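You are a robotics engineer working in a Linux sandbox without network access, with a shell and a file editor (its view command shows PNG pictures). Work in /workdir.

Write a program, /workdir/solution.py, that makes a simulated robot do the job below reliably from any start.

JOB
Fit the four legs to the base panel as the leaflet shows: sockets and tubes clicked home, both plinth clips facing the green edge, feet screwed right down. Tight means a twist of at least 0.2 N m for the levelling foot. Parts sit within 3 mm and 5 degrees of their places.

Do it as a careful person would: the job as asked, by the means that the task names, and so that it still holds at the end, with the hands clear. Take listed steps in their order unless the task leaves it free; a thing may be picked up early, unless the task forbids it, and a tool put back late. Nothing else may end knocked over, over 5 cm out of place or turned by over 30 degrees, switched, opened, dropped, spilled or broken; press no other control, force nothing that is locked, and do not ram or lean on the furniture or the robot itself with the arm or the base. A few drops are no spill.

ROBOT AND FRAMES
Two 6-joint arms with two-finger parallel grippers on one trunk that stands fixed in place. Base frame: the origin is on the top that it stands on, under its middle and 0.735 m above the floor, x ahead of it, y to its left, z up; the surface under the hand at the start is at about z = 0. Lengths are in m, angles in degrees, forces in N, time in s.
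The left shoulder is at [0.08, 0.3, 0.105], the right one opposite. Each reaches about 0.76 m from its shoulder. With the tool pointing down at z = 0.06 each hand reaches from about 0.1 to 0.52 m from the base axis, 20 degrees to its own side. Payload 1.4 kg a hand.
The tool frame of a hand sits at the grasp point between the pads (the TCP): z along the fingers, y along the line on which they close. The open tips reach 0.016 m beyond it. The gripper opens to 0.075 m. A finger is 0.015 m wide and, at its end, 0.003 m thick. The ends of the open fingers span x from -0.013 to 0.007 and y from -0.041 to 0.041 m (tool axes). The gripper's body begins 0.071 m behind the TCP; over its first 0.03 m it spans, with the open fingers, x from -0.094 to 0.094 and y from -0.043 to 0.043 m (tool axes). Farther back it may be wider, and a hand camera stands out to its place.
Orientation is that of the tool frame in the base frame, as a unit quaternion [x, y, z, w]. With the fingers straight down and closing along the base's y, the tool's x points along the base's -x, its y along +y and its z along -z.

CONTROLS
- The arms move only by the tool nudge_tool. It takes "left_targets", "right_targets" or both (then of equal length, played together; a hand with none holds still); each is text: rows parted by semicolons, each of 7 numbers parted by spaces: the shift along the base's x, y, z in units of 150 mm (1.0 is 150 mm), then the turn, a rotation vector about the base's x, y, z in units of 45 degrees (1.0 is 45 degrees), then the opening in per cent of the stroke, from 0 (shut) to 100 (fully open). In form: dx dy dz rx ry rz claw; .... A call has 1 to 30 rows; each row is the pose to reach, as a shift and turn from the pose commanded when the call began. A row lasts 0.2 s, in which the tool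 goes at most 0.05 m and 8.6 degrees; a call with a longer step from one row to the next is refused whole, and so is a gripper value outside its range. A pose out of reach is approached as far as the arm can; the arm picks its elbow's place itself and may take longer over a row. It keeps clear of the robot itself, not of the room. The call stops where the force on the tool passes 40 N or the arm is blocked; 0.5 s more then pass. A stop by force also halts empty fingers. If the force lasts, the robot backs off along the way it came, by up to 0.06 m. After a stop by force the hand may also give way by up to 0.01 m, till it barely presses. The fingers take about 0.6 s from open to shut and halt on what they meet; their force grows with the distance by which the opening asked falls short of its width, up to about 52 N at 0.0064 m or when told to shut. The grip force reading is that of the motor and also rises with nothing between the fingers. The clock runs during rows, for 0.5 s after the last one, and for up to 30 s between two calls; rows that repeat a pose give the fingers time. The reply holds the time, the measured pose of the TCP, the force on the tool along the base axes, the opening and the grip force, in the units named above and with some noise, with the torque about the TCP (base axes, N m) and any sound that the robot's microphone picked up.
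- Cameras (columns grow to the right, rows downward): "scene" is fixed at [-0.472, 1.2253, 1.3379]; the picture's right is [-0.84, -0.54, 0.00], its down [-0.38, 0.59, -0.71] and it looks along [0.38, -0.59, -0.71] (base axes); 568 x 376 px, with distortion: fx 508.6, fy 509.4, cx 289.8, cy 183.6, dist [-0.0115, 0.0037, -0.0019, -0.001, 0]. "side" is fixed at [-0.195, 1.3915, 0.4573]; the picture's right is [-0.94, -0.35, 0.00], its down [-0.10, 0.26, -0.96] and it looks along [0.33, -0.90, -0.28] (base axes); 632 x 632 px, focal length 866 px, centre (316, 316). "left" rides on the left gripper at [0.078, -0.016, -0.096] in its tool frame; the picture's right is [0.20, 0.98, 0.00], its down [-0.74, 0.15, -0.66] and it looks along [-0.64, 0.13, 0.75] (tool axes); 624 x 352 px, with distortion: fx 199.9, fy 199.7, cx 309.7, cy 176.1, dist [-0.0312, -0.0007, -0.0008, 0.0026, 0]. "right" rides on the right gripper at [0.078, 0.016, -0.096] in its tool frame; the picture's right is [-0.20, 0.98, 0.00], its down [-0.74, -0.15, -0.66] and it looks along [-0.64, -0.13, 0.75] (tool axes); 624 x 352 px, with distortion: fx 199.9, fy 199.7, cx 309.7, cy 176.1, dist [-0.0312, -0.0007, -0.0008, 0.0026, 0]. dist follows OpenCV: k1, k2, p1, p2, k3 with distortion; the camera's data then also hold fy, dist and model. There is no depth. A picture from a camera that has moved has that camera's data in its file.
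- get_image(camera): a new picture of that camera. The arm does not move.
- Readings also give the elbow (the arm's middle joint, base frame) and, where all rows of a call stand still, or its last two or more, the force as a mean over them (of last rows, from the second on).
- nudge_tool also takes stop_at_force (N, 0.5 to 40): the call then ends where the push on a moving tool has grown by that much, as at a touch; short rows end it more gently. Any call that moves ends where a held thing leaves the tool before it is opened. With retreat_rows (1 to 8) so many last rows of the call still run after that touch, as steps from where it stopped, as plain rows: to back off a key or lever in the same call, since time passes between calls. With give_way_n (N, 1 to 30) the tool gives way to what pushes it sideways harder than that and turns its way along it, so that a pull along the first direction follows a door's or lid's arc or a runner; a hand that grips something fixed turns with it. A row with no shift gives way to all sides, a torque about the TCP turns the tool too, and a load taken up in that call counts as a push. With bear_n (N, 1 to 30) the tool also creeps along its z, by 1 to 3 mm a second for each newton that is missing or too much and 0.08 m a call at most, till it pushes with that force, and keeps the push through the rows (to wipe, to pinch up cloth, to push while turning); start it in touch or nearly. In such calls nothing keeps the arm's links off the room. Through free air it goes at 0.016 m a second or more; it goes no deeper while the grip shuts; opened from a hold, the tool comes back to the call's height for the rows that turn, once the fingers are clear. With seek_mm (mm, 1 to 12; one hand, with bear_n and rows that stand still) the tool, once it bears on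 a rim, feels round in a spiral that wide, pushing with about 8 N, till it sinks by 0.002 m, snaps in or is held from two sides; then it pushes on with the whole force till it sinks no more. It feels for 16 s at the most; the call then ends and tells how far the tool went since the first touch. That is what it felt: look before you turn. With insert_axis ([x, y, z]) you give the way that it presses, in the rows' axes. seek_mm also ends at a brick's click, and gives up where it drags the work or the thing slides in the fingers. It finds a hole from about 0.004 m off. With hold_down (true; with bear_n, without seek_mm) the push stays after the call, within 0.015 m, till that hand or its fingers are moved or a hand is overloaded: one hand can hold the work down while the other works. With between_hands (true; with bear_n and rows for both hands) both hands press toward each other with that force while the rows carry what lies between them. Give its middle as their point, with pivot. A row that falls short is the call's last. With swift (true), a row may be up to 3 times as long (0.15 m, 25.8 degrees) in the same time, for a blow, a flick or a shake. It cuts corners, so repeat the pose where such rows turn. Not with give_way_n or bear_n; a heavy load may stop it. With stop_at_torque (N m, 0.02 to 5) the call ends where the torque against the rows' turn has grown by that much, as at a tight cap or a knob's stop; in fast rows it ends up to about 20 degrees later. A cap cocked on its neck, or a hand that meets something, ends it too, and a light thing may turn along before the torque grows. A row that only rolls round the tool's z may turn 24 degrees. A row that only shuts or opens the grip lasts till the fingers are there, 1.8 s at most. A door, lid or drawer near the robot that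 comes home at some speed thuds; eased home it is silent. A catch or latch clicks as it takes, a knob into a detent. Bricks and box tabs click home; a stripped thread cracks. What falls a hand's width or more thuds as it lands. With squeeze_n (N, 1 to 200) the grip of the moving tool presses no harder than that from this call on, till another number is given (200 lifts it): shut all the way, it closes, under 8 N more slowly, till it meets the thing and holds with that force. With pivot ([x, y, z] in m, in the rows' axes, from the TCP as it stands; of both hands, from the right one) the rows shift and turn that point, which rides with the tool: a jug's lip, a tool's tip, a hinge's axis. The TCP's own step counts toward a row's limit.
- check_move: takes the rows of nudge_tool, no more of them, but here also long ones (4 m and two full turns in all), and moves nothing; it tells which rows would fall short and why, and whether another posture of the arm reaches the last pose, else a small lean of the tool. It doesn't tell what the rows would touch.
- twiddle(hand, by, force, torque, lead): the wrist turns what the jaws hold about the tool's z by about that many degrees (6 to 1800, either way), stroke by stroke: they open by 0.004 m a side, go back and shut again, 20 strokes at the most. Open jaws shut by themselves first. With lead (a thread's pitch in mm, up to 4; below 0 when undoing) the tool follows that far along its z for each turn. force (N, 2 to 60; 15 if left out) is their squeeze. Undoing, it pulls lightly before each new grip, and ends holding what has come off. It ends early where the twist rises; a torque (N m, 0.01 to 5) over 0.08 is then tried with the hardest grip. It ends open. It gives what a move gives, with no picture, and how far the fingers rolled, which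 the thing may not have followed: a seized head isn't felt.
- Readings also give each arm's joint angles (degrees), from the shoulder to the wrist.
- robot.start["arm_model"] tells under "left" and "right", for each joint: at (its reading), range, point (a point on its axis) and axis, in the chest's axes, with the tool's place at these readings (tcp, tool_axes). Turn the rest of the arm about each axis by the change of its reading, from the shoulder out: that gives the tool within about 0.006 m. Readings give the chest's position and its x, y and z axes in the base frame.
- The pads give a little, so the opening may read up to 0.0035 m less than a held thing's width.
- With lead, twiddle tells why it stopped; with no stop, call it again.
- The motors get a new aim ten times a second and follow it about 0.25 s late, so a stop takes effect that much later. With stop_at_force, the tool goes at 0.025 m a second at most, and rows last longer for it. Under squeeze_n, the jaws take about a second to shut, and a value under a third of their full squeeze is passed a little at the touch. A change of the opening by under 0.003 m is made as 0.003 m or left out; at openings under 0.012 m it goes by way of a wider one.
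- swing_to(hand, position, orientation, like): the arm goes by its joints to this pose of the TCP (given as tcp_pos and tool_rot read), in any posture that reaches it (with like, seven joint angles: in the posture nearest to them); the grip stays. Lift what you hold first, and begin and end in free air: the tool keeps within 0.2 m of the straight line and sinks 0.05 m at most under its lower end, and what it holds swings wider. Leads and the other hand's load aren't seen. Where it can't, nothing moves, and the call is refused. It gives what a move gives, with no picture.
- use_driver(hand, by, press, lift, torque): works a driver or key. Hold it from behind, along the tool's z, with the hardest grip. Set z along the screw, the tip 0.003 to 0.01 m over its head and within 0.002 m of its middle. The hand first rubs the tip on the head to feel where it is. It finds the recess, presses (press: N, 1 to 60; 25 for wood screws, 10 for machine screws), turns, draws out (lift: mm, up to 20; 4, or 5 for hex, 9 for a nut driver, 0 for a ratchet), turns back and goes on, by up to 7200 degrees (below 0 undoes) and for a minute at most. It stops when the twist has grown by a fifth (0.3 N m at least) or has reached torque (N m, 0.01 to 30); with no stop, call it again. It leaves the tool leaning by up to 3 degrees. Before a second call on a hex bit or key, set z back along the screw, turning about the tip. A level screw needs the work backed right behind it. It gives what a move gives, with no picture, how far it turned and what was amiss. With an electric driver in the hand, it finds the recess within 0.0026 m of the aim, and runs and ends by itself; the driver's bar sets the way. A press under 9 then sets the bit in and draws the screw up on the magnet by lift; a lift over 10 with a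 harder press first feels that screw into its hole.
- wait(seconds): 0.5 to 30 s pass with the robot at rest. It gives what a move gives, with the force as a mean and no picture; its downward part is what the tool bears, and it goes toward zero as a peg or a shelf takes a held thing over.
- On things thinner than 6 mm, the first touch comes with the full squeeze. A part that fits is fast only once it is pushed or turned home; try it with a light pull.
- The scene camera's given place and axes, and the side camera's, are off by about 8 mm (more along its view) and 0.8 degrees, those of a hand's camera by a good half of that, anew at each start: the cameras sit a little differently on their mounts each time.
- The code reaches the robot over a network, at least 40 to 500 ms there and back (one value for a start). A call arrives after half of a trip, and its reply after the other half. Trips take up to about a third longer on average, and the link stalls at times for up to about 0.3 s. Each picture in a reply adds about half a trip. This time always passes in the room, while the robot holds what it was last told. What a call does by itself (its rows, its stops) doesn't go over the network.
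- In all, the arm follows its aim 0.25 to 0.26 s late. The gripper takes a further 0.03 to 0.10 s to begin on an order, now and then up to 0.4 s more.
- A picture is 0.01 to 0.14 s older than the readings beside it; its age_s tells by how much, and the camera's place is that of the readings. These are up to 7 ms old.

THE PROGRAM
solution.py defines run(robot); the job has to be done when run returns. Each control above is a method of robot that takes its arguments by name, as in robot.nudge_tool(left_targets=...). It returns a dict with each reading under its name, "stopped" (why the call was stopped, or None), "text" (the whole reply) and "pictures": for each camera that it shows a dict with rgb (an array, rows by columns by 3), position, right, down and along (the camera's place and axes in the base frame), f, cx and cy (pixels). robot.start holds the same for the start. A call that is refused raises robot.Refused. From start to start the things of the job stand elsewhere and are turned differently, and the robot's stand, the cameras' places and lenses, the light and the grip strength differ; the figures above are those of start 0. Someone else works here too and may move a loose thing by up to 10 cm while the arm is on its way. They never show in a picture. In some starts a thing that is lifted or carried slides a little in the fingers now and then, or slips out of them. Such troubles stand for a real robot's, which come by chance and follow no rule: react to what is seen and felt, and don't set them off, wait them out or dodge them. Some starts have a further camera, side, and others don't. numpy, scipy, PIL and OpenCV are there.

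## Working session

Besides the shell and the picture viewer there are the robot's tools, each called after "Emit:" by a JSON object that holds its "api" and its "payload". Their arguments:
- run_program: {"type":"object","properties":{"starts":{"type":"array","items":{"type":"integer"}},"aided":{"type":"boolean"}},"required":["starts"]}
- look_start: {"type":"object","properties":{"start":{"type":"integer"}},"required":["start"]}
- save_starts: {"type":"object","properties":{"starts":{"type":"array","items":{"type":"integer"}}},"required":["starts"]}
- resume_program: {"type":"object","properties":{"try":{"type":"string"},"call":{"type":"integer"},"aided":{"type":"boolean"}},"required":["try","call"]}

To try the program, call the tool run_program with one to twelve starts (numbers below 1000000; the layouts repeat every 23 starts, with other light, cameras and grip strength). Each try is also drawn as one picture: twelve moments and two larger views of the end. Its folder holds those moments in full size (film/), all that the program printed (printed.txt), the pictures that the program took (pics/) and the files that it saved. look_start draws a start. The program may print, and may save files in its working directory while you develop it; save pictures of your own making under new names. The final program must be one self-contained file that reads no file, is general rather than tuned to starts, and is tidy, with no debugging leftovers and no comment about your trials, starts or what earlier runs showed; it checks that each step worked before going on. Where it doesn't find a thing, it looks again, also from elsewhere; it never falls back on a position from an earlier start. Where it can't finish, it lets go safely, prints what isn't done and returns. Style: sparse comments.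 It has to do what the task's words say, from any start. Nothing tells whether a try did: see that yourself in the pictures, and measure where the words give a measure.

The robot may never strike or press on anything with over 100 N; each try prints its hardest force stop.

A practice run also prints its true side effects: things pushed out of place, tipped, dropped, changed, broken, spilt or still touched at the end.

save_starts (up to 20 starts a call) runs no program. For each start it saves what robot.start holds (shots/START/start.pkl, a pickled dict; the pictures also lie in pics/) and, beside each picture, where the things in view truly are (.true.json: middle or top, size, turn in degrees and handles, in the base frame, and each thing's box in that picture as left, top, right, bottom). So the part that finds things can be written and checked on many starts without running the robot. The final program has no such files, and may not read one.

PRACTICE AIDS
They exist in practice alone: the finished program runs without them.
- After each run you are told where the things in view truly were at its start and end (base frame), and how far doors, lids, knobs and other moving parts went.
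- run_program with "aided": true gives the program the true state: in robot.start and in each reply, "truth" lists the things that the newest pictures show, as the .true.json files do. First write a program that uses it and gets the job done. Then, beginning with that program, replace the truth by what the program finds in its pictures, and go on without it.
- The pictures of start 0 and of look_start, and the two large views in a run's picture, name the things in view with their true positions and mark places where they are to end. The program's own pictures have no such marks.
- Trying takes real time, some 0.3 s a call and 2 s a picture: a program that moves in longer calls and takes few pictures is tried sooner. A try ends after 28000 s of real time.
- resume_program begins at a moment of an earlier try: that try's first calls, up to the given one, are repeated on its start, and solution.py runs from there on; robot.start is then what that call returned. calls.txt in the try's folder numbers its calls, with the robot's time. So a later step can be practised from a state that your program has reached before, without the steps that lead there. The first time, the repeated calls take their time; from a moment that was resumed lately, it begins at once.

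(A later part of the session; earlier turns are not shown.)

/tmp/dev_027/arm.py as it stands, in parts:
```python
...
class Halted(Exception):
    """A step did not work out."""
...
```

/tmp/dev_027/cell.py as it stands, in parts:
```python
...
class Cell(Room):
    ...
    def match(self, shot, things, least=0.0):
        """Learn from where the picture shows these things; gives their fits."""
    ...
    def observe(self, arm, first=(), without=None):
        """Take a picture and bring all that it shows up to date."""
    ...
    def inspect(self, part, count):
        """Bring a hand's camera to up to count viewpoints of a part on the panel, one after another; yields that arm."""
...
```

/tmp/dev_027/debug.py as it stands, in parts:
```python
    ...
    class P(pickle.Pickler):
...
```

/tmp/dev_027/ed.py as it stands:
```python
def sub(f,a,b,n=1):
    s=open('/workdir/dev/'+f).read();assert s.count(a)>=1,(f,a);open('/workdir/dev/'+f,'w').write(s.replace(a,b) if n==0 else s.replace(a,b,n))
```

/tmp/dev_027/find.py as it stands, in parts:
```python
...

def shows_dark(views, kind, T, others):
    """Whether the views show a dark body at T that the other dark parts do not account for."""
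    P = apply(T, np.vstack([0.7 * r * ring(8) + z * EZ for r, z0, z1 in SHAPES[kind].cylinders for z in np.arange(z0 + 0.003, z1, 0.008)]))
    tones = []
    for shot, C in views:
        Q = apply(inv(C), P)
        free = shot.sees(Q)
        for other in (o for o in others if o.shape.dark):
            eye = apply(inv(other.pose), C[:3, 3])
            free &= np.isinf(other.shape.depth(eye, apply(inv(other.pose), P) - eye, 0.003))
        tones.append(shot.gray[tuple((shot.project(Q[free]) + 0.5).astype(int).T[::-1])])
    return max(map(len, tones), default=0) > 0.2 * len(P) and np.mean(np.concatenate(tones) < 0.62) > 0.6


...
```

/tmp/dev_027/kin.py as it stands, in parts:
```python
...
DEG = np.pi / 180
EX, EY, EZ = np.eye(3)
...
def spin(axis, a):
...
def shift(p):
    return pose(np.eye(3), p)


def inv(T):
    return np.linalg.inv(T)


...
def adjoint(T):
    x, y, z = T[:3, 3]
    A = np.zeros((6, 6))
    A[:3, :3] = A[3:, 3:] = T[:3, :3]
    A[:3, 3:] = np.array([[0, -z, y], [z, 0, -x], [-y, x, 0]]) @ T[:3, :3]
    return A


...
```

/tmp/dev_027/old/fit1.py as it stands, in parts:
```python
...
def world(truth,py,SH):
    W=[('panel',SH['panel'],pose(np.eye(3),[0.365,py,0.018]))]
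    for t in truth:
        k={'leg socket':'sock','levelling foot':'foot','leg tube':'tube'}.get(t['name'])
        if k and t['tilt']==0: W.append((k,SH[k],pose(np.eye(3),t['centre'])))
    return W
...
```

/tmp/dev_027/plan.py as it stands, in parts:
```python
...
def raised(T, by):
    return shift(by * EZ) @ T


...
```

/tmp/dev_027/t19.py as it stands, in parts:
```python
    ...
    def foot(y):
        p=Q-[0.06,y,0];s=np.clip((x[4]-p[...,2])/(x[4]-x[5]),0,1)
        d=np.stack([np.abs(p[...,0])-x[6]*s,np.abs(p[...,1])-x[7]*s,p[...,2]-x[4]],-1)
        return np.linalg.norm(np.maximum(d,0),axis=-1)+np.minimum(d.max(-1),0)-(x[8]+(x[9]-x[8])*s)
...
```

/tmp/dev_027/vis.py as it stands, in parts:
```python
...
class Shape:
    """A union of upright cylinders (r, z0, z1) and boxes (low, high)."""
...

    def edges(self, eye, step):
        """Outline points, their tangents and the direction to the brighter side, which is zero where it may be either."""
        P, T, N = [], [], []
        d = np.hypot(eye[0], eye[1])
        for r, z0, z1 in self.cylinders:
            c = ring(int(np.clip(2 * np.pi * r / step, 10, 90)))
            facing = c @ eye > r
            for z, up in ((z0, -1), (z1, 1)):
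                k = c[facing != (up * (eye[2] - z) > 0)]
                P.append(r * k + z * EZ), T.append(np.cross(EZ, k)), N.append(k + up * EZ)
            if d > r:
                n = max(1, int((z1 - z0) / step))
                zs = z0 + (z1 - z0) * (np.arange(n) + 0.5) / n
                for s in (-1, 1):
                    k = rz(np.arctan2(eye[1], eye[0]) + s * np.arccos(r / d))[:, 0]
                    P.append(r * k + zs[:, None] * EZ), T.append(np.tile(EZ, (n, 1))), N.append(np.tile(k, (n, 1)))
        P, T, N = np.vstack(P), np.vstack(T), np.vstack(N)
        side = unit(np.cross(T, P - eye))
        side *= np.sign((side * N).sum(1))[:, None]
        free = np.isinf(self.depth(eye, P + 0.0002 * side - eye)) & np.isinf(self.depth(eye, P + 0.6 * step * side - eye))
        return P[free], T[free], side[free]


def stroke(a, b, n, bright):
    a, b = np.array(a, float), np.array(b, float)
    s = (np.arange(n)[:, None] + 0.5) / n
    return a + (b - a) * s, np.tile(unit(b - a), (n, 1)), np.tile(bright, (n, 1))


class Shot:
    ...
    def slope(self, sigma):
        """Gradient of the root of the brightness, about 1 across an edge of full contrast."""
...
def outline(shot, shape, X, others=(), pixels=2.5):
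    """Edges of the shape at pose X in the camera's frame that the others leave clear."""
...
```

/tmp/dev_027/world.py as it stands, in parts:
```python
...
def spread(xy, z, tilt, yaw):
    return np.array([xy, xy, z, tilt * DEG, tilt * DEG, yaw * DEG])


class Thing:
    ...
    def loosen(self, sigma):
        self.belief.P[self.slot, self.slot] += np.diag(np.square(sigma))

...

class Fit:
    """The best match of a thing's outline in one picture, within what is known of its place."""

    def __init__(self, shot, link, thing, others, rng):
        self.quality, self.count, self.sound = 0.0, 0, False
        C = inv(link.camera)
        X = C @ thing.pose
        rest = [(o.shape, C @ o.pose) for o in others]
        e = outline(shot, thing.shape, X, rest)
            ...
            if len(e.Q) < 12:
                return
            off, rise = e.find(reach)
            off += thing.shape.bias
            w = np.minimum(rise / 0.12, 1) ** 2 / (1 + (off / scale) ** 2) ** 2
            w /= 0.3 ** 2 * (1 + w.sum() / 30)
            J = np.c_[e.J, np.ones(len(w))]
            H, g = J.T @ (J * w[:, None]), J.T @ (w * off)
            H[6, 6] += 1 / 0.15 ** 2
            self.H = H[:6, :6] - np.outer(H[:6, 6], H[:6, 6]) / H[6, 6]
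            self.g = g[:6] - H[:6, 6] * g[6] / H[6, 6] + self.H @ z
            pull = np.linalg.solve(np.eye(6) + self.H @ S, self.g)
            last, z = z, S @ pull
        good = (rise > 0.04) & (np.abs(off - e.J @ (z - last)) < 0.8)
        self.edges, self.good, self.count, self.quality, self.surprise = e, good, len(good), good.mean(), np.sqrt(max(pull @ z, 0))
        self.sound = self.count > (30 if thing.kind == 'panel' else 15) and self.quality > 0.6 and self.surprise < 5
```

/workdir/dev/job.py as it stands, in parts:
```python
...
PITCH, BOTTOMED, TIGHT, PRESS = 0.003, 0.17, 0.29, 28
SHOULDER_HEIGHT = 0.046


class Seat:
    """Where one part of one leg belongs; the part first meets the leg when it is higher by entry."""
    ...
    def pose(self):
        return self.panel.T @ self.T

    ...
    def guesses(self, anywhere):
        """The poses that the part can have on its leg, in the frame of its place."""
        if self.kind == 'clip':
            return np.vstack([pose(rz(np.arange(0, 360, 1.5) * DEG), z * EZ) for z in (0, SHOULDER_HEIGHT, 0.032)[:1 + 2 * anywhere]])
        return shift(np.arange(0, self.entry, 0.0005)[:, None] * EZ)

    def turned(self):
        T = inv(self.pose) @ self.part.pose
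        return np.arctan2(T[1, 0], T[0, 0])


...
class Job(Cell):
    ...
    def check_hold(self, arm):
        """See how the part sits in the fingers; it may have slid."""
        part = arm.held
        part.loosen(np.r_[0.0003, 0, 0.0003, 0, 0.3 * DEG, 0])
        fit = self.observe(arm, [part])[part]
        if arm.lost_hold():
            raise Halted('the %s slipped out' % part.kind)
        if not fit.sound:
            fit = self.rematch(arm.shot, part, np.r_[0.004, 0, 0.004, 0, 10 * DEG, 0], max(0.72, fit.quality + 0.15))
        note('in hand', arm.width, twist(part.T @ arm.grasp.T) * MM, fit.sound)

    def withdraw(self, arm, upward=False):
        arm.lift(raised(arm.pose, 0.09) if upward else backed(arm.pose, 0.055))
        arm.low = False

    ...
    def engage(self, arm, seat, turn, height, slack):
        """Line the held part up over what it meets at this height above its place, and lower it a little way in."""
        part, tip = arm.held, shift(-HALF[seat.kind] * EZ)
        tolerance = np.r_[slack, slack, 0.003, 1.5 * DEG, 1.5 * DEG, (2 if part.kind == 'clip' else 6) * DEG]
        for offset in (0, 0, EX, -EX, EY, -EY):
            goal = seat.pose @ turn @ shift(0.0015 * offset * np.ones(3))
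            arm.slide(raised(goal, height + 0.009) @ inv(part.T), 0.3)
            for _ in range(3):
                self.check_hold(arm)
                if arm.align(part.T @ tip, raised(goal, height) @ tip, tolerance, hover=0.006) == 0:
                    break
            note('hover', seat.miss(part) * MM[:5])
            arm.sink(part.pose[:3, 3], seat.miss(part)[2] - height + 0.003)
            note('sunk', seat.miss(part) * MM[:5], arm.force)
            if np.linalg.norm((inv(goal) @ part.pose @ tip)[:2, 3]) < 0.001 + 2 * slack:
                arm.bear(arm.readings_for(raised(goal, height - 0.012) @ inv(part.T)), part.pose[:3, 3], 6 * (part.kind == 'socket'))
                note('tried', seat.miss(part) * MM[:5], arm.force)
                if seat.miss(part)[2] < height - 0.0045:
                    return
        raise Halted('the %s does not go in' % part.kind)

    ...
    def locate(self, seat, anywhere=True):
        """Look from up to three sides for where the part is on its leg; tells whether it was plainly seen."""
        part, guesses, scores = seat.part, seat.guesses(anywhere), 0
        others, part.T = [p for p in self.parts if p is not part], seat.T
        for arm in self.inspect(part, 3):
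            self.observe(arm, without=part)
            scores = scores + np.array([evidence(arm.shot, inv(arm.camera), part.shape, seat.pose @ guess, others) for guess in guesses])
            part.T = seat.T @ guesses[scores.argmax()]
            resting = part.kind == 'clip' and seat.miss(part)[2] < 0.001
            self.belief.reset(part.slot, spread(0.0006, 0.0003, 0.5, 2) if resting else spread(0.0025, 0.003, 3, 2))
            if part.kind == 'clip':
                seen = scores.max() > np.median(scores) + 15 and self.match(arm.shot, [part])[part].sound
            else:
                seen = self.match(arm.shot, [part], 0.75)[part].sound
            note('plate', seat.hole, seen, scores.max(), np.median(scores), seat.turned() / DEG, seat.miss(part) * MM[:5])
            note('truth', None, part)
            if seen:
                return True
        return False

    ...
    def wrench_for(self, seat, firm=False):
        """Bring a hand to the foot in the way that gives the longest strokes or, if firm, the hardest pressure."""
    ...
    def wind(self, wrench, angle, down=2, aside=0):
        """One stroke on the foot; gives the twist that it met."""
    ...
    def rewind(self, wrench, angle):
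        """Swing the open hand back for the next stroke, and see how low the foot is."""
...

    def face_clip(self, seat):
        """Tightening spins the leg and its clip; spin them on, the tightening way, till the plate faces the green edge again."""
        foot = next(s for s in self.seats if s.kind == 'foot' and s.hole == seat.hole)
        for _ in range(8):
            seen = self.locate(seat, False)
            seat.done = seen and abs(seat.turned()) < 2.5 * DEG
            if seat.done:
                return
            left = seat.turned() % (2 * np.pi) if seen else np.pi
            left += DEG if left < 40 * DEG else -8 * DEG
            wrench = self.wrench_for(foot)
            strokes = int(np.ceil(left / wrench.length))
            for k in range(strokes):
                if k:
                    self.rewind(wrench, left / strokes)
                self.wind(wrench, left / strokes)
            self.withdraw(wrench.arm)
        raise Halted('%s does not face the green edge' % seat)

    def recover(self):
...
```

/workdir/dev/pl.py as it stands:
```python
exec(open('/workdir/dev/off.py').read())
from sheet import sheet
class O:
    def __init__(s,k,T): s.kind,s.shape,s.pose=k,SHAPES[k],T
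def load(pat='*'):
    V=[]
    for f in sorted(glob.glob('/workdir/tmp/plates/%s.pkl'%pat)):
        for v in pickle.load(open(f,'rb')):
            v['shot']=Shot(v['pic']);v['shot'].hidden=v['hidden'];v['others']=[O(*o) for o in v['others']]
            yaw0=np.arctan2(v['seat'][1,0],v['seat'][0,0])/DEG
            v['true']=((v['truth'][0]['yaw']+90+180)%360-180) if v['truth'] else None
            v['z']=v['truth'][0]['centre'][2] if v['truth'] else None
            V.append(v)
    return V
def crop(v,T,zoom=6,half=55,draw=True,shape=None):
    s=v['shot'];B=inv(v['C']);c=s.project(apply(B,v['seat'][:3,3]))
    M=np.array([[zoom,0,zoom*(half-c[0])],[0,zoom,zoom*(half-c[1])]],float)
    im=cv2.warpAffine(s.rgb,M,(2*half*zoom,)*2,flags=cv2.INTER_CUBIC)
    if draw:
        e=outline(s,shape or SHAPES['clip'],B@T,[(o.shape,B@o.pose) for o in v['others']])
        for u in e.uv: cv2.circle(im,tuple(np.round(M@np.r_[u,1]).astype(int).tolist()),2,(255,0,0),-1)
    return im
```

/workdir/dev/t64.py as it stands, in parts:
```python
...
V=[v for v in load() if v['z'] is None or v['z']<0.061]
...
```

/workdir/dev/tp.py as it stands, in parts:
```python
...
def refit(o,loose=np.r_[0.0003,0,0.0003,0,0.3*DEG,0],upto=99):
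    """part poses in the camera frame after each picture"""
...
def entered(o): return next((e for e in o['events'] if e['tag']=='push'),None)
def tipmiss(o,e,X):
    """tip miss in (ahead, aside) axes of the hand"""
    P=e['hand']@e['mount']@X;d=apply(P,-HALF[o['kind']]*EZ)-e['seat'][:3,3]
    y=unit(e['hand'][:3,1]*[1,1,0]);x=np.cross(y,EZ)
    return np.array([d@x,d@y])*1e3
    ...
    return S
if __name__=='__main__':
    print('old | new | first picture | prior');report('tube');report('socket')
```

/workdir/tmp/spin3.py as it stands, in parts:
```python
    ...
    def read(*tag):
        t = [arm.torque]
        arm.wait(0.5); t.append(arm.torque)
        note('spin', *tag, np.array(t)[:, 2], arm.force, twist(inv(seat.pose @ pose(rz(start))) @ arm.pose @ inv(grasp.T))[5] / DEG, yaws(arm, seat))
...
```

```bash
cd /workdir/dev; cat > t68.py <<'E'
exec(open('/workdir/dev/tp.py').read().split("if __name__")[0])
vis=open('/workdir/dev/vis.py').read();world=open('/workdir/dev/world.py').read()
def setup(graze,geo):
    v=vis[vis.index('    def edges(self, eye, step):'):vis.index('def stroke')]
    v=v.replace("                k = c[facing != (up * (eye[2] - z) > 0)]","                k = c[facing != (up * (eye[2] - z) > 0)]\n                if z1-z0>0.03 and d-r<%r*abs(eye[2]-z) and up*(eye[2]-z)<0: continue"%graze)
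    v=v.replace("            if d > r:","            if d-r>(z1-z0>0.03)*%r*abs(eye[2]-(z0+z1)/2):"%graze)
    ns={};exec('class X:\n'+v,globals(),ns);Shape.edges=ns['X'].edges
    w=world[world.index('class Fit'):].replace("H[6, 6] += 1 / 0.15 ** 2","H[6, 6] += 1 / (0.15 ** 2+(%r*shot.f[0]/np.linalg.norm(X[:3,3]))**2)"%geo)
    exec(w,globals())
def summary(kind,groups,**kw):
    for g in groups:
        E,Dr,ok=[],[],[]
        for o in D:
            if o['kind']==kind and o['tilt'] in g and o['events']:
                e=entered(o);h=o['events'][0];r=refit(o,upto=max(h['n'],e['n'] if e else 0) if not e or e['n']<9 else e['n'],**kw)
                if e and e['n']: E.append(tipmiss(o,e,r[e['n']-1][0]))
                Dr.append((np.linalg.norm(tipmiss(o,h,r[h['n']-1][0])-tipmiss(o,h,inv(o['steps'][0]['mount0'])@o['steps'][0]['T0'])),o['run'],o['call']));ok+=[f.sound for _,f in r]
        E=np.array(E);Dr.sort(reverse=True)
        print('  ',kind,g,len(E),'mean',E.mean(0),'sd',E.std(0),'max %.1f'%np.abs(E).max(),'sound %.2f'%np.mean(ok),'drift',['%.1f %s#%d'%d for d in Dr[:4]],flush=True)
for a in sys.argv[1:]:
    graze,geo,l=eval(a);print(a);setup(graze,geo);kw=dict(loose=l*np.r_[0.0003,0,0.0003,0,0.3*DEG,0])
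    summary('tube',[(-45,-55),(-70,),(15,30),(60,70)],**kw);summary('socket',[(0,10,20,30)],**kw)
E
export OMP_NUM_THREADS=1 OPENBLAS_NUM_THREADS=1; python3 t68.py 0,0,1 0.2,0,1 0.2,0.0002,1 0.2,0.0002,0.3 > ../tmp/a.txt & python3 t68.py 0.2,0.0004,1 0.1,0.0002,1 0.2,0.0004,0.3 0.2,0.001,0.5 > ../tmp/b.txt; wait; cat ../tmp/a.txt ../tmp/b.txt
```

```text
0.2,0.0004,1
   tube (-45, -55) 44 mean [0.25 0.  ] sd [1.21 0.82] max 3.2 sound 0.99 drift ['3.7 27_108#237', '2.6 24_47#389', '2.6 27_104#296', '2.4 24_62#247']
   tube (-70,) 3 mean [0.71 1.04] sd [1.27 0.82] max 2.5 sound 1.00 drift ['2.5 24_68#278', '1.9 27_109#420', '0.9 24_49#395']
   tube (15, 30) 5 mean [0.52 0.55] sd [1.19 0.45] max 2.5 sound 1.00 drift ['2.8 27_122#530', '1.7 27_122#329', '0.9 27_108#711', '0.8 24_65#420']
   tube (60, 70) 39 mean [1.55 0.05] sd [2.18 0.91] max 8.4 sound 0.86 drift ['3.5 27_103#388', '3.1 27_104#488', '2.9 24_66#400', '2.9 27_100#350']
   socket (0, 10, 20, 30) 88 mean [-0.04 -0.06] sd [0.6  0.49] max 1.7 sound 1.00 drift ['2.2 24_65#124', '2.2 27_104#154', '2.0 27_108#161', '1.9 27_102#69']
0.1,0.0002,1
   tube (-45, -55) 44 mean [0.37 0.04] sd [1.42 0.78] max 7.4 sound 1.00 drift ['7.2 27_122#288', '4.9 27_102#427', '2.7 27_108#305', '2.6 27_104#296']
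   tube (-70,) 3 mean [0.72 1.06] sd [1.32 0.8 ] max 2.6 sound 1.00 drift ['2.6 24_68#278', '1.8 27_109#420', '0.9 24_49#395']
   tube (15, 30) 5 mean [0.53 0.55] sd [1.23 0.44] max 2.5 sound 1.00 drift ['2.8 27_122#530', '1.7 27_122#329', '1.0 24_65#420', '0.7 27_108#711']
   tube (60, 70) 39 mean [1.35 0.03] sd [1.45 0.86] max 7.0 sound 0.95 drift ['12.2 24_49#355', '2.2 27_104#488', '2.0 27_100#350', '2.0 24_66#400']
   socket (0, 10, 20, 30) 88 mean [ 0.04 -0.05] sd [0.54 0.48] max 1.5 sound 1.00 drift ['2.7 24_65#124', '2.0 27_104#154', '1.9 27_108#161', '1.8 27_100#70']
0.2,0.0004,0.3
   tube (-45, -55) 44 mean [0.32 0.  ] sd [1.1  0.83] max 3.0 sound 0.98 drift ['3.0 27_108#237', '2.5 27_104#296', '2.4 24_47#389', '1.9 27_102#368']
   tube (-70,) 3 mean [0.54 1.03] sd [1.35 0.85] max 2.4 sound 1.00 drift ['2.4 24_68#278', '1.6 27_109#420', '0.7 24_49#395']
   tube (15, 30) 5 mean [0.4  0.54] sd [0.87 0.47] max 1.5 sound 1.00 drift ['2.1 27_122#530', '1.0 24_65#420', '0.7 27_108#711', '0.6 27_122#329']
   tube (60, 70) 39 mean [1.58 0.06] sd [2.27 0.91] max 8.7 sound 0.90 drift ['3.2 27_104#488', '3.2 27_102#326', '2.8 27_100#350', '2.8 24_66#400']
   socket (0, 10, 20, 30) 88 mean [-0.05 -0.06] sd [0.6  0.48] max 1.9 sound 1.00 drift ['2.8 27_100#70', '2.2 27_104#154', '2.2 24_65#124', '2.1 27_102#69']
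0.2,0.001,0.5
   tube (-45, -55) 44 mean [ 0.31 -0.01] sd [1.11 0.8 ] max 3.0 sound 0.97 drift ['3.2 27_108#237', '2.6 27_104#296', '2.4 24_47#389', '2.0 27_102#368']
   tube (-70,) 3 mean [0.61 1.04] sd [1.37 0.84] max 2.5 sound 1.00 drift ['2.6 24_68#278', '1.8 27_109#420', '0.6 24_49#395']
   tube (15, 30) 5 mean [0.41 0.54] sd [0.91 0.47] max 1.6 sound 1.00 drift ['2.2 27_122#530', '0.9 27_122#329', '0.9 24_65#420', '0.8 27_108#711']
   tube (60, 70) 39 mean [1.97 0.07] sd [2.3  0.93] max 8.8 sound 0.82 drift ['3.3 27_103#388', '3.2 27_100#350', '3.1 24_66#400', '3.1 27_104#488']
   socket (0, 10, 20, 30) 88 mean [-0.11 -0.07] sd [0.68 0.49] max 2.1 sound 0.99 drift ['2.4 27_104#154', '2.0 27_108#161', '1.8 24_67#74', '1.8 24_62#163']
```

```bash
cd /workdir/dev; export OMP_NUM_THREADS=1 OPENBLAS_NUM_THREADS=1; free -m | head -2; python3 t68.py 0,0,1 0.2,0,1 0.2,0,0.3 0.3,0,0.3 0.2,0,0 0.2,0.0001,0.3
```

```text
               total        used        free      shared  buff/cache   available
Mem:            3984         376        3601          13         242        3608
0,0,1
   tube (-45, -55) 44 mean [ 0.3  -0.01] sd [1.11 0.81] max 2.4 sound 0.95 drift ['5.5 27_108#305', '5.1 27_108#524', '3.7 27_101#448', '3.4 24_62#309']
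   tube (-70,) 3 mean [0.64 1.04] sd [1.29 0.8 ] max 2.4 sound 1.00 drift ['2.4 24_68#278', '1.7 27_109#420', '0.9 24_49#395']
   tube (15, 30) 5 mean [0.59 0.56] sd [1.31 0.43] max 2.6 sound 1.00 drift ['2.9 27_122#530', '1.7 27_122#329', '1.3 24_65#420', '0.5 27_108#711']
   tube (60, 70) 39 mean [ 0.17 -0.  ] sd [1.34 0.8 ] max 5.8 sound 0.97 drift ['7.0 24_49#355', '2.1 24_67#295', '1.6 24_59#290', '1.5 24_48#422']
   socket (0, 10, 20, 30) 88 mean [ 0.09 -0.04] sd [0.51 0.48] max 1.6 sound 1.00 drift ['3.0 24_65#124', '1.9 27_100#70', '1.9 24_49#114', '1.9 24_63#70']
0.2,0,1
   tube (-45, -55) 44 mean [0.28 0.03] sd [1.19 0.85] max 3.4 sound 1.00 drift ['3.7 27_108#237', '3.1 27_108#305', '2.8 24_47#389', '2.7 27_104#296']
   tube (-70,) 3 mean [0.64 1.04] sd [1.29 0.8 ] max 2.4 sound 1.00 drift ['2.4 24_68#278', '1.7 27_109#420', '0.9 24_49#395']
   tube (15, 30) 5 mean [0.59 0.56] sd [1.31 0.43] max 2.6 sound 1.00 drift ['2.9 27_122#530', '1.7 27_122#329', '1.3 24_65#420', '0.5 27_108#711']
   tube (60, 70) 39 mean [ 0.17 -0.  ] sd [1.34 0.8 ] max 5.8 sound 0.97 drift ['7.0 24_49#355', '2.1 24_67#295', '1.6 24_59#290', '1.5 24_48#422']
   socket (0, 10, 20, 30) 88 mean [ 0.09 -0.04] sd [0.51 0.48] max 1.6 sound 1.00 drift ['3.0 24_65#124', '1.9 27_100#70', '1.9 24_49#114', '1.9 24_63#70']
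0.2,0,0.3
   tube (-45, -55) 44 mean [0.29 0.03] sd [1.1  0.87] max 3.1 sound 1.00 drift ['3.0 27_108#237', '2.9 27_108#305', '2.5 24_47#389', '2.4 27_104#296']
   tube (-70,) 3 mean [0.57 1.08] sd [1.49 0.78] max 2.6 sound 1.00 drift ['2.6 24_68#278', '1.4 27_109#420', '0.8 24_49#395']
   tube (15, 30) 5 mean [0.44 0.55] sd [0.98 0.44] max 1.8 sound 1.00 drift ['2.1 27_122#530', '1.3 24_65#420', '0.6 27_122#329', '0.5 27_108#711']
   tube (60, 70) 39 mean [ 0.25 -0.01] sd [1.4 0.8] max 6.2 sound 0.97 drift ['6.5 24_49#355', '1.8 24_67#295', '1.6 24_59#290', '1.5 24_48#422']
   socket (0, 10, 20, 30) 88 mean [ 0.08 -0.04] sd [0.49 0.48] max 1.5 sound 1.00 drift ['3.0 24_65#124', '2.2 27_100#70', '1.9 27_108#161', '1.8 24_63#70']
0.3,0,0.3
   tube (-45, -55) 44 mean [0.25 0.03] sd [1.2  0.88] max 3.6 sound 1.00 drift ['3.5 27_108#237', '3.0 24_47#389', '3.0 27_102#427', '2.9 27_108#305']
   tube (-70,) 3 mean [0.57 1.08] sd [1.49 0.78] max 2.6 sound 1.00 drift ['2.6 24_68#278', '1.4 27_109#420', '0.8 24_49#395']
   tube (15, 30) 5 mean [0.44 0.55] sd [0.98 0.44] max 1.8 sound 1.00 drift ['2.1 27_122#530', '1.3 24_65#420', '0.6 27_122#329', '0.5 27_108#711']
   tube (60, 70) 39 mean [ 0.25 -0.01] sd [1.4 0.8] max 6.2 sound 0.97 drift ['6.5 24_49#355', '1.8 24_67#295', '1.6 24_59#290', '1.5 24_48#422']
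   socket (0, 10, 20, 30) 88 mean [ 0.08 -0.04] sd [0.49 0.48] max 1.5 sound 1.00 drift ['3.0 24_65#124', '2.2 27_100#70', '1.9 27_108#161', '1.8 24_63#70']
0.2,0,0
   tube (-45, -55) 44 mean [0.32 0.04] sd [1.06 0.86] max 3.1 sound 1.00 drift ['3.1 27_108#305', '2.6 27_108#237', '2.5 24_47#389', '2.4 27_104#296']
   tube (-70,) 3 mean [0.47 1.05] sd [1.47 0.8 ] max 2.5 sound 1.00 drift ['2.5 24_68#278', '1.3 27_109#420', '0.8 24_49#395']
   tube (15, 30) 5 mean [0.43 0.55] sd [0.99 0.45] max 2.1 sound 1.00 drift ['2.0 27_122#530', '1.3 24_65#420', '0.5 27_108#711', '0.4 24_65#350']
   tube (60, 70) 39 mean [ 0.26 -0.01] sd [1.41 0.8 ] max 6.3 sound 0.97 drift ['6.4 24_49#355', '1.8 24_67#295', '1.5 27_104#488', '1.5 24_48#422']
   socket (0, 10, 20, 30) 88 mean [ 0.09 -0.05] sd [0.5  0.48] max 1.6 sound 1.00 drift ['3.2 24_65#124', '2.2 27_100#70', '1.9 27_108#161', '1.9 24_63#70']
0.2,0.0001,0.3
   tube (-45, -55) 44 mean [0.29 0.03] sd [1.1  0.86] max 3.1 sound 1.00 drift ['3.0 27_108#237', '2.8 27_108#305', '2.5 24_47#389', '2.4 27_104#296']
   tube (-70,) 3 mean [0.54 1.06] sd [1.45 0.8 ] max 2.5 sound 1.00 drift ['2.6 24_68#278', '1.5 27_109#420', '0.8 24_49#395']
   tube (15, 30) 5 mean [0.43 0.55] sd [0.95 0.45] max 1.8 sound 1.00 drift ['2.1 27_122#530', '1.3 24_65#420', '0.6 27_122#329', '0.5 27_108#711']
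   tube (60, 70) 39 mean [0.63 0.01] sd [1.52 0.82] max 7.3 sound 0.97 drift ['5.9 24_49#355', '2.6 27_104#488', '1.6 24_48#422', '1.5 27_100#350']
   socket (0, 10, 20, 30) 88 mean [ 0.06 -0.05] sd [0.5  0.48] max 1.5 sound 1.00 drift ['2.9 24_65#124', '2.3 27_100#70', '1.9 27_108#161', '1.8 27_104#154']
```

```bash
cd /workdir/dev; export OMP_NUM_THREADS=1 OPENBLAS_NUM_THREADS=1; sed -i 's/kw=dict(loose=l\*np.r_\[0.0003,0,0.0003,0,0.3\*DEG,0\])/kw=dict(loose=np.r_[l[0],0,l[0],0,l[1],0]*np.r_[[1e-3]*3,[DEG]*3])/' t68.py; python3 t68.py "0.2,0,(0.3,0.1)" "0.2,0,(0.2,0.15)"; awk '{n=substr($2,2)+0} n>=340 && n<=400' ../runs/024_start49/notes.txt | grep -v "align\|travel" | cut -c1-130
```

```text
0.2,0,(0.3,0.1)
   tube (-45, -55) 44 mean [0.24 0.04] sd [1.16 0.85] max 3.2 sound 1.00 drift ['3.4 27_108#237', '3.1 27_108#305', '2.6 24_47#389', '2.5 27_104#296']
   tube (-70,) 3 mean [0.51 1.05] sd [1.47 0.8 ] max 2.5 sound 1.00 drift ['2.5 24_68#278', '1.3 27_109#420', '0.8 24_49#395']
   tube (15, 30) 5 mean [0.53 0.56] sd [1.02 0.43] max 1.8 sound 1.00 drift ['2.5 27_122#530', '1.4 24_65#420', '1.3 27_122#329', '0.5 27_108#711']
   tube (60, 70) 39 mean [ 0.23 -0.  ] sd [1.21 0.8 ] max 4.6 sound 0.97 drift ['6.8 24_49#355', '2.0 24_67#295', '1.5 24_48#422', '1.4 24_59#290']
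   socket (0, 10, 20, 30) 88 mean [ 0.07 -0.04] sd [0.5  0.48] max 1.6 sound 1.00 drift ['2.9 24_65#124', '1.9 24_63#70', '1.9 27_100#70', '1.8 24_49#114']
0.2,0,(0.2,0.15)
   tube (-45, -55) 44 mean [0.26 0.04] sd [1.14 0.86] max 3.2 sound 1.00 drift ['3.3 27_108#237', '3.0 27_108#305', '2.6 24_47#389', '2.5 27_104#296']
   tube (-70,) 3 mean [0.59 1.06] sd [1.43 0.79] max 2.6 sound 1.00 drift ['2.6 24_68#278', '1.5 27_109#420', '0.8 24_49#395']
   tube (15, 30) 5 mean [0.52 0.56] sd [1.08 0.43] max 1.9 sound 1.00 drift ['2.4 27_122#530', '1.3 24_65#420', '1.1 27_122#329', '0.5 27_108#711']
   tube (60, 70) 39 mean [ 0.21 -0.01] sd [1.25 0.8 ] max 4.9 sound 0.96 drift ['6.7 24_49#355', '2.0 24_67#295', '1.6 24_59#290', '1.5 24_48#422']
   socket (0, 10, 20, 30) 88 mean [ 0.08 -0.04] sd [0.5  0.48] max 1.6 sound 1.00 drift ['2.9 24_65#124', '1.9 27_100#70', '1.8 24_63#70', '1.8 24_49#114']
584 #344 fits v080 p62/1.00/1.7 s57/0.88/2.2 t32/0.88/0.7 s16/0.75/0.8 t83/0.54/0.2!
584 #344 left True [-0.0 -0.0 0.0 0.0 -0.0] 100
584 #344 truth [0.454 0.153 0.076] ([0.454, 0.15, 0.077], 92.0, 0)
584 #344 checkpoint 
584 #344 choose [[3.9 14.1] [5.7 12.0]]
584 #344 reach right tube [0.421 -0.301 0.017] tilt 70
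598 #349 fits v081 f14/0.93/0.1! f25/0.92/0.8 c145/0.71/1.5 t145/0.88/0.7
604 #353 fits v082 c140/0.63/2.2 t192/0.89/1.7
607 #355 gripped 0.0331 [1.1 1.3 -0.4 -0.3 -0.6 0.2]
610 #358 fits v083 f13/1.00/1.0! f27/0.85/0.3 c142/0.58/1.5! t107/0.78/4.2
610 #358 in hand 0.0331 [-1.9 -0.1 3.9 -1.4 -0.8 -0.4] True
610 #358 deliver 0 2.236
619 #362 fits v084 p70/0.99/1.1 s52/1.00/2.3 s23/0.96/1.0 t46/0.78/0.7 s48/0.79/1.1 f35/0.91/0.9 f31/0.97/1.1 t93/0.73/1.3
619 #362 in hand 0.0331 [-2.1 -0.1 4.3 -1.3 -1.5 -0.4] True
623 #365 fits v085 p66/0.95/0.7 s55/1.00/1.2 t46/0.80/0.7 s48/0.83/0.7 f34/0.85/0.3 f31/0.61/1.4 t82/0.72/1.4
623 #365 in hand 0.0331 [-2.4 -0.1 4.7 -1.6 -1.7 -0.5] True
628 #370 fits v086 p66/0.94/1.0 s52/0.94/0.9 t49/0.73/1.4 s47/0.74/0.5 f34/0.97/0.5 f31/0.48/1.3! t79/0.75/0.5
628 #370 in hand 0.0331 [-2.6 -0.1 4.9 -1.7 -1.8 -0.6] True
628 #370 hover [-0.3 -1.5 34.2 0.3 -0.0]
632 #372 sunk [-0.5 1.0 24.3 -0.1 -1.9] [-0.35 -0.56 0.1]
634 #373 tried [-0.1 0.4 18.2 0.0 -1.0] [0.2 1.2 0.2]
636 #374 push 3 [0.4 1.0 2.5 -0.4 -0.6] [0.4 -0.1 2.3] 0.0331
638 #375 push 12 [1.5 1.5 0.9 -0.7 -0.7] [0.4 0.1 11.6] 0.0331
640 #376 push 17 [1.9 2.5 -0.5 -0.8 -0.9] [-0.7 -0.5 18.0] 0.0331
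642 #377 said ['heard: snap']
642 #377 push 22 [2.7 6.4 -5.7 -1.0 -1.9] [0.5 -0.0 20.9] 0.0331
652 #383 fits v087 p76/0.93/1.2 s52/1.00/1.0 t44/0.80/0.9 s44/0.77/0.3 f31/0.94/0.3 t75/0.79/1.8
652 #383 left True [0.281 -0.106 0.446 -0.175 0.141] -179.9
652 #383 truth [0.275 -0.018 0.077] ([0.274, -0.02, 0.077], -179.0, 0)
652 #383 checkpoint 
652 #383 choose [[12.0]]
652 #383 reach left tube [0.215 0.449 0.017] tilt -70
664 #388 fits v088 c131/0.73/2.4 f31/0.94/1.0 t146/0.95/1.3
670 #393 fits v089 c119/0.61/1.5 f23/0.96/1.3 t177/0.81/1.8
674 #395 gripped 0.0328 [1.0 0.6 1.3 -0.5 1.0 -0.1]
676 #398 fits v090 c131/0.73/2.3 f32/0.91/1.3 t102/0.87/1.5
676 #398 in hand 0.0328 [-1.1 0.0 -2.5 0.4 -0.6 -0.3] True
676 #398 deliver 1 32.57
```

```bash
cd /workdir/dev; cat > t66.py <<'E'
src=open('/workdir/dev/t64.py').read()
exec(src.split('JOLTS=')[0]);old=evidence
JOLTS = np.random.default_rng(1).standard_normal((200, 6))
def evidence(shot, back, shape, T, others, play=float(sys.argv[1])):
    edges = outline(shot, shape, back @ T, [(o.shape, back @ o.pose) for o in others])
    if not len(edges.Q):
        return 0.0
    flow = edges.flow @ adjoint(back @ T) * spread(0.001, 0.0003, 0.5, 0) * play
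    p = edges.uv + (JOLTS @ flow.reshape(-1, 6).T).reshape(len(JOLTS), -1, 2)
    g = cv2.remap(shot.slope(1.0), p.astype(np.float32), None, cv2.INTER_LINEAR)
    rise = (g * edges.n).sum(2)
    across, along = rise ** 2 * (rise > 0 if shape.dark else 1), 3 * ((g * g).sum(2) - rise ** 2)
    return (((across - along) / (across + along + (float(sys.argv[2])) ** 2) - 0.08).sum(1) - 0.5 * (JOLTS ** 2).sum(1)).max()
R=[]
for v in V[::2]:
    B=inv(v['C']);P=v['seat'][:3,3]
    for o in v['others']:
        if o.kind in('foot','socket') and np.linalg.norm(o.pose[:2,3]-P[:2])<0.01:
            rest=[p for p in v['others'] if p is not o]+[O('clip',v['seat'])]
            if len(outline(v['shot'],o.shape,B@o.pose,[(p.shape,B@p.pose) for p in rest]).Q)<26: continue
            Zs=np.arange(-0.012,0.0125,0.0005)
            R.append([o.kind=='foot']+[Zs[np.argmax([f(v['shot'],B,o.shape,raised(o.pose,z),rest) for z in Zs])]*1e3 for f in(old,evidence)])
R=np.array(R)
for k in(0,1):
    r=R[R[:,0]==k];print(sys.argv[1:],k,len(r),np.percentile(r[:,1:],[0,5,25,50,75,95,100],axis=0).T)
E
export OMP_NUM_THREADS=1; python3 t66.py 0 0.1 & python3 t66.py 1 0.1; wait; python3 t66.py 0 0.25 & python3 t66.py 1 0.25; wait
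```

```text
['0', '0.1'] 0 171 [[-0.5  0.   0.   0.   0.5  0.5  1. ]
 [-1.  -1.  -0.5  0.   0.   0.5  1. ]]
['0', '0.1'] 1 126 [[-1.   0.   0.   0.   0.   0.5  6.5]
 [-2.5 -0.5  0.   0.   0.   0.5  1.5]]
['1', '0.1'] 0 171 [[-0.5  0.   0.   0.   0.5  0.5  1. ]
 [-3.5 -2.5 -1.5 -0.5  0.   1.   3. ]]
['1', '0.1'] 1 126 [[-1.   0.   0.   0.   0.   0.5  6.5]
 [-1.5 -1.  -0.5  0.   0.   0.5  1. ]]
['0', '0.25'] 0 171 [[-0.5  0.   0.   0.   0.5  0.5  1. ]
 [-1.   0.   0.   0.   0.5  0.5  1. ]]
['0', '0.25'] 1 126 [[-1.   0.   0.   0.   0.   0.5  6.5]
 [-2.5 -0.5  0.   0.   0.   0.5  3. ]]
['1', '0.25'] 0 171 [[-0.5  0.   0.   0.   0.5  0.5  1. ]
 [-2.5 -1.5 -1.   0.   0.5  1.   2. ]]
['1', '0.25'] 1 126 [[-1.    0.    0.    0.    0.    0.5   6.5 ]
 [-1.5  -0.87 -0.5   0.    0.    0.5   1.  ]]
```

```bash
cd /workdir/dev; python3 - <<'E'
from ed import sub
s=open('find.py').read()
old=s[s.index('def evidence('):s.index('def shows_dark')]
sub('find.py',old,'''def evidence(shot, back, shape, T, others, jolts):
    """How much a picture speaks for the shape being at T, or one of these standard-normal jolts away from it."""
    edges = outline(shot, shape, back @ T, [(o.shape, back @ o.pose) for o in others])
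    if not len(edges.Q):
        return 0.0
    flow = edges.flow @ adjoint(back @ T) * spread(0.001, 0.0003, 0.5, 0)
    p = edges.uv + (jolts @ flow.reshape(-1, 6).T).reshape(len(jolts), -1, 2)
    g = cv2.remap(shot.slope(1.0), p.astype(np.float32), None, cv2.INTER_LINEAR)
    rise = (g * edges.n).sum(2)
    across, along = rise ** 2 * (rise > 0 if shape.dark else 1), 3 * ((g * g).sum(2) - rise ** 2)
    return (((across - along) / (across + along + (0.8 * shape.contrast) ** 2) - 0.08).sum(1) - 0.5 * (jolts[:, :5] ** 2).sum(1)).max()


''')
sub('job.py','''        for arm in self.inspect(part, 3):
            self.observe(arm, without=part)
            scores = scores + np.array([evidence(arm.shot, inv(arm.camera), part.shape, seat.pose @ guess, others) for guess in guesses])
            part.T = seat.T @ guesses[scores.argmax()]
''','''        jolts = self.rng.standard_normal((200, 6)) if part.kind == 'clip' else np.zeros((1, 6))
        for arm in self.inspect(part, 3):
            self.observe(arm, without=part)
            scores = scores + np.array([evidence(arm.shot, inv(arm.camera), part.shape, seat.pose @ guess, others, jolts) for guess in guesses])
            best = guesses[scores.argmax()]
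            part.T = seat.T @ best
''')
sub('job.py','''                seen = scores.max() > np.median(scores) + 15 and self.match(arm.shot, [part])[part].sound
''','''                rivals = np.linalg.norm((guesses - best) @ [0.033, 0, 0, 1], axis=1) > 0.011
                seen = scores.max() > max(scores[rivals].max() + 12, 20)
                self.match(arm.shot, [part] * seen)
''')
sub('job.py',"spread(0.0006, 0.0003, 0.5, 2) if resting","spread(0.0008, 0.0004, 0.5, 2) if resting")
sub('job.py','''            seat.done = seen and abs(seat.turned()) < 2.5 * DEG
            if seat.done:
                return
            left = seat.turned() % (2 * np.pi) if seen else np.pi
            left += DEG if left < 40 * DEG else -8 * DEG
            wrench = self.wrench_for(foot)
            strokes = int(np.ceil(left / wrench.length))
            for k in range(strokes):
                if k:
                    self.rewind(wrench, left / strokes)
                self.wind(wrench, left / strokes)
            self.withdraw(wrench.arm)
        raise Halted('%s does not face the green edge' % seat)
''','''            if abs(seat.turned()) > 2.5 * DEG:
                left = seat.turned() % (2 * np.pi)
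                self.spin(foot, left + (DEG if left < 40 * DEG else -8 * DEG))
            elif seen:
                seat.done = True
                return
        raise Halted('%s does not face the green edge' % seat)
''')
sub('job.py','''    def face_clip(self, seat):''','''    def spin(self, seat, angle):
        """Turn a whole leg by its tight foot."""
        wrench = self.wrench_for(seat)
        strokes = int(np.ceil(angle / wrench.length))
        for k in range(strokes):
            if k:
                self.rewind(wrench, angle / strokes)
            self.wind(wrench, angle / strokes)
        self.withdraw(wrench.arm)

    def face_clip(self, seat):''')
sub('job.py','''        for offset in (0, 0, EX, -EX, EY, -EY):
            goal = seat.pose @ turn @ shift(0.0015 * offset * np.ones(3))
''','''        for offset in FAR_TRIES if arm.tries > 1 else NEAR_TRIES:
            goal = seat.pose @ turn @ shift(0.0017 * np.r_[offset, 0])
''')
sub('job.py','''SHOULDER_HEIGHT = 0.046
''','''SHOULDER_HEIGHT = 0.046
NEAR_TRIES = (0, 0), (0, 0), (1, 0), (-1, 0), (0, 1), (0, -1)
FAR_TRIES = (0, 0), (2, 0), (-2, 0), (1, 1), (-1, -1), (1, -1), (-1, 1)
''')
sub('job.py',"part.loosen(np.r_[0.0003, 0, 0.0003, 0, 0.3 * DEG, 0])","part.loosen(np.r_[0.0003, 0, 0.0003, 0, (0.1 if part.kind == 'tube' else 0.3) * DEG, 0])")
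sub('vis.py','''        """Outline points, their tangents and the direction to the brighter side, which is zero where it may be either."""
''','''        """Outline points, their tangents and the direction to the brighter side, which is zero where it may be either.

        A long wall seen nearly along its length mirrors its surroundings and is left out."""
''')
sub('vis.py','''            facing = c @ eye > r
            for z, up in ((z0, -1), (z1, 1)):
                k = c[facing != (up * (eye[2] - z) > 0)]
                P.append(r * k + z * EZ), T.append(np.cross(EZ, k)), N.append(k + up * EZ)
            if d > r:
''','''            facing = c @ eye > r
            wall = d - r > 0.2 * abs(eye[2] - (z0 + z1) / 2) * (z1 - z0 > 0.032)
            for z, up in ((z0, -1), (z1, 1)):
                k = c[~facing if up * (eye[2] - z) > 0 else facing & wall]
                P.append(r * k + z * EZ), T.append(np.cross(EZ, k)), N.append(k + up * EZ)
            if wall:
''')
E
sed -i 's/^    setup_dummy//' t68.py; export OMP_NUM_THREADS=1; python3 - <<'E'
exec(open('/workdir/dev/t68.py').read().split('for a in sys.argv')[0])
kw=dict(loose=np.r_[3e-4,0,3e-4,0,0.1*DEG,0]);summary('tube',[(-45,-55),(-70,),(15,30),(60,70)],**kw)
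E
show(){ awk -v a=$2 -v b=$3 '{n=substr($2,2)+0} n>=a && n<=b' ../runs/$1/notes.txt | cut -c1-170; }; show 027_start101 495 522 | grep -v align; echo; show 027_start108 1560 1600
```

```text
   tube (-45, -55) 44 mean [0.25 0.03] sd [1.17 0.85] max 3.2 sound 1.00 drift ['3.4 27_108#237', '3.1 27_108#305', '2.6 24_47#389', '2.5 27_104#296']
   tube (-70,) 3 mean [0.51 1.05] sd [1.47 0.8 ] max 2.5 sound 1.00 drift ['2.5 24_68#278', '1.3 27_109#420', '0.8 24_49#395']
   tube (15, 30) 5 mean [0.53 0.56] sd [1.02 0.43] max 1.8 sound 1.00 drift ['2.5 27_122#530', '1.4 24_65#420', '1.3 27_122#329', '0.5 27_108#711']
   tube (60, 70) 39 mean [ 0.23 -0.  ] sd [1.21 0.8 ] max 4.6 sound 0.97 drift ['6.8 24_49#355', '2.0 24_67#295', '1.5 24_48#422', '1.4 24_59#290']
800 #495 fits v105 p116/1.00/2.0 s13/1.00/0.5! t20/0.55/0.3! s13/1.00/0.9! f65/0.91/0.8 s29/1.00/1.0 t33/0.97/0.3
800 #495 in hand 0.0325 [1.7 0.5 -0.3 4.8 3.7 -5.6] True
805 #499 fits v106 p117/1.00/2.0 s16/1.00/0.7 t16/0.62/1.9 f65/0.92/1.4 s33/1.00/0.4 t34/0.94/0.4
805 #499 in hand 0.0325 [1.6 0.5 -0.4 4.9 3.5 -5.7] True
815 #508 fits v107 p117/1.00/1.1 s16/1.00/0.4 t15/0.67/1.8! f65/0.92/1.4 s33/1.00/0.8 t34/0.94/0.3
815 #508 in hand 0.0325 [1.5 0.5 -0.5 4.8 3.4 -5.6] True
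819 #511 hover [-0.1 1.4 33.6 -0.1 -1.9]
822 #513 sunk [1.2 0.8 26.0 -1.3 -1.2] [-1.6 0.6 0.8]
824 #514 tried [2.8 1.4 14.1 -1.9 -0.2] [1.8 -1.7 -0.2]
826 #515 said ['the left forearm leant on something, up to 4 N']
826 #515 TROUBLE the left arm touched something
833 #521 fits v108 p62/1.00/1.1 s28/1.00/0.9 f61/0.95/0.8 s21/1.00/1.3
833 #521 travel left [-69.9 32.9 67.9 56.7 -5.6 -10.9] 3

2528 #1565 fits v306 p72/1.00/0.9 t18/0.78/0.5 s39/1.00/0.7 f116/0.79/0.9
2528 #1565 foot [-0.996 0.047 -0.604 -0.248 0.16]
2528 #1565 truth [0.448 0.076 0.122]
2528 #1565   align [-0.06 -0.289 0.231 0.035 -0.045 0.059] [-0.2 1.2 -0.9 0.5 -0.6 -0.4]
2535 #1567 stroke 70 23.8 0 [6.8 -0.8 5.1 -0.4 2.4 -3.1] [-2.4 0.3 21.5] [-0.11 -0.3 0.4] 0.0562
2538 #1569 tight 2 [0.0 0.34 0.4]
2540 #1570 checkpoint 
2540 #1570 choose [[0.439]]
2540 #1570 reach left foot [0.597 0.536 0.021] tilt 40
2540 #1570 travel left [19.2 46.4 52.7 43.4 -19.9 -23.4] 3
2547 #1573 fits v307 f124/0.93/1.6
2550 #1574   align [-1.0 0.8 1.4 0.1 -0.2 -0.0] [0.3 0.8 1.8 -1.8 0.4 0.6]
2551 #1575   align [-2.4 0.2 -1.9 0.3 -0.0 -0.1] [0.2 0.6 1.0 -1.2 -0.7 0.6]
2552 #1576   align [-2.6 -0.3 -0.8 0.4 -0.1 -0.1] [0.2 0.6 -1.5 0.8 -0.5 0.2]
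2553 #1577   align [4.7 1.1 3.4 0.2 0.4 0.0] [0.106 0.563 -0.156 -0.027 -0.243 0.242]
2555 #1578   align [-0.789 0.129 -0.551 0.357 0.092 -0.08] [0.101 0.538 0.733 -0.808 -0.23 0.824]
2557 #1581 fits v308 f143/0.95/1.3
2557 #1581   align [-1.0 -0.1 -1.4 0.4 0.0 0.1] [0.087 0.53 0.528 -0.709 -0.227 0.823]
2559 #1582   align [1.1 -0.1 1.4 0.4 0.1 -0.0] [0.088 0.544 -0.367 0.336 0.711 0.622]
2560 #1583   align [0.9 0.1 1.2 0.4 0.1 0.0] [0.1 0.5 1.5 -1.5 0.3 -0.5]
2561 #1584   align [-1.3 -0.1 -0.7 0.4 -0.0 0.0] [0.1 0.5 1.1 -1.3 0.2 -0.0]
2562 #1585   align [1.9 0.5 0.8 0.4 0.2 0.1] [0.111 0.529 -0.394 -0.356 0.24 0.76]
2564 #1586   align [1.3 0.2 0.3 0.4 0.2 0.0] [0.1 0.5 1.3 -0.3 0.2 0.9]
2565 #1587   align [-1.9 -0.4 -1.2 0.4 -0.1 -0.1] [0.065 0.49 0.697 -0.334 0.651 0.796]
2566 #1588   align [3.8 0.9 1.9 0.3 0.3 -0.0] [0.106 0.496 0.253 -0.466 0.259 0.233]
2567 #1589   align [-2.7 -0.3 -1.4 0.4 -0.1 -0.2] [0.128 0.497 0.07 -0.239 0.232 0.237]
2568 #1590   align [1.4 0.5 0.6 0.3 0.2 -0.1] [0.111 0.51 -0.512 -0.238 0.232 0.716]
2569 #1591   align [-2.7 -0.3 -1.4 0.4 -0.1 -0.2] [0.115 0.481 0.15 -0.22 0.226 0.343]
2571 #1592   align [2.2 0.5 1.0 0.3 0.2 -0.1] [0.089 0.508 -0.308 -0.217 0.233 0.618]
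2572 #1593 TROUBLE the fingers do not get round the foot
2578 #1597 choose [[3.6]]
2578 #1597 reach left foot [0.595 0.536 0.021] tilt 50
2578 #1597 travel left [32.0 40.9 66.7 30.8 30.9 32.3] 1
```

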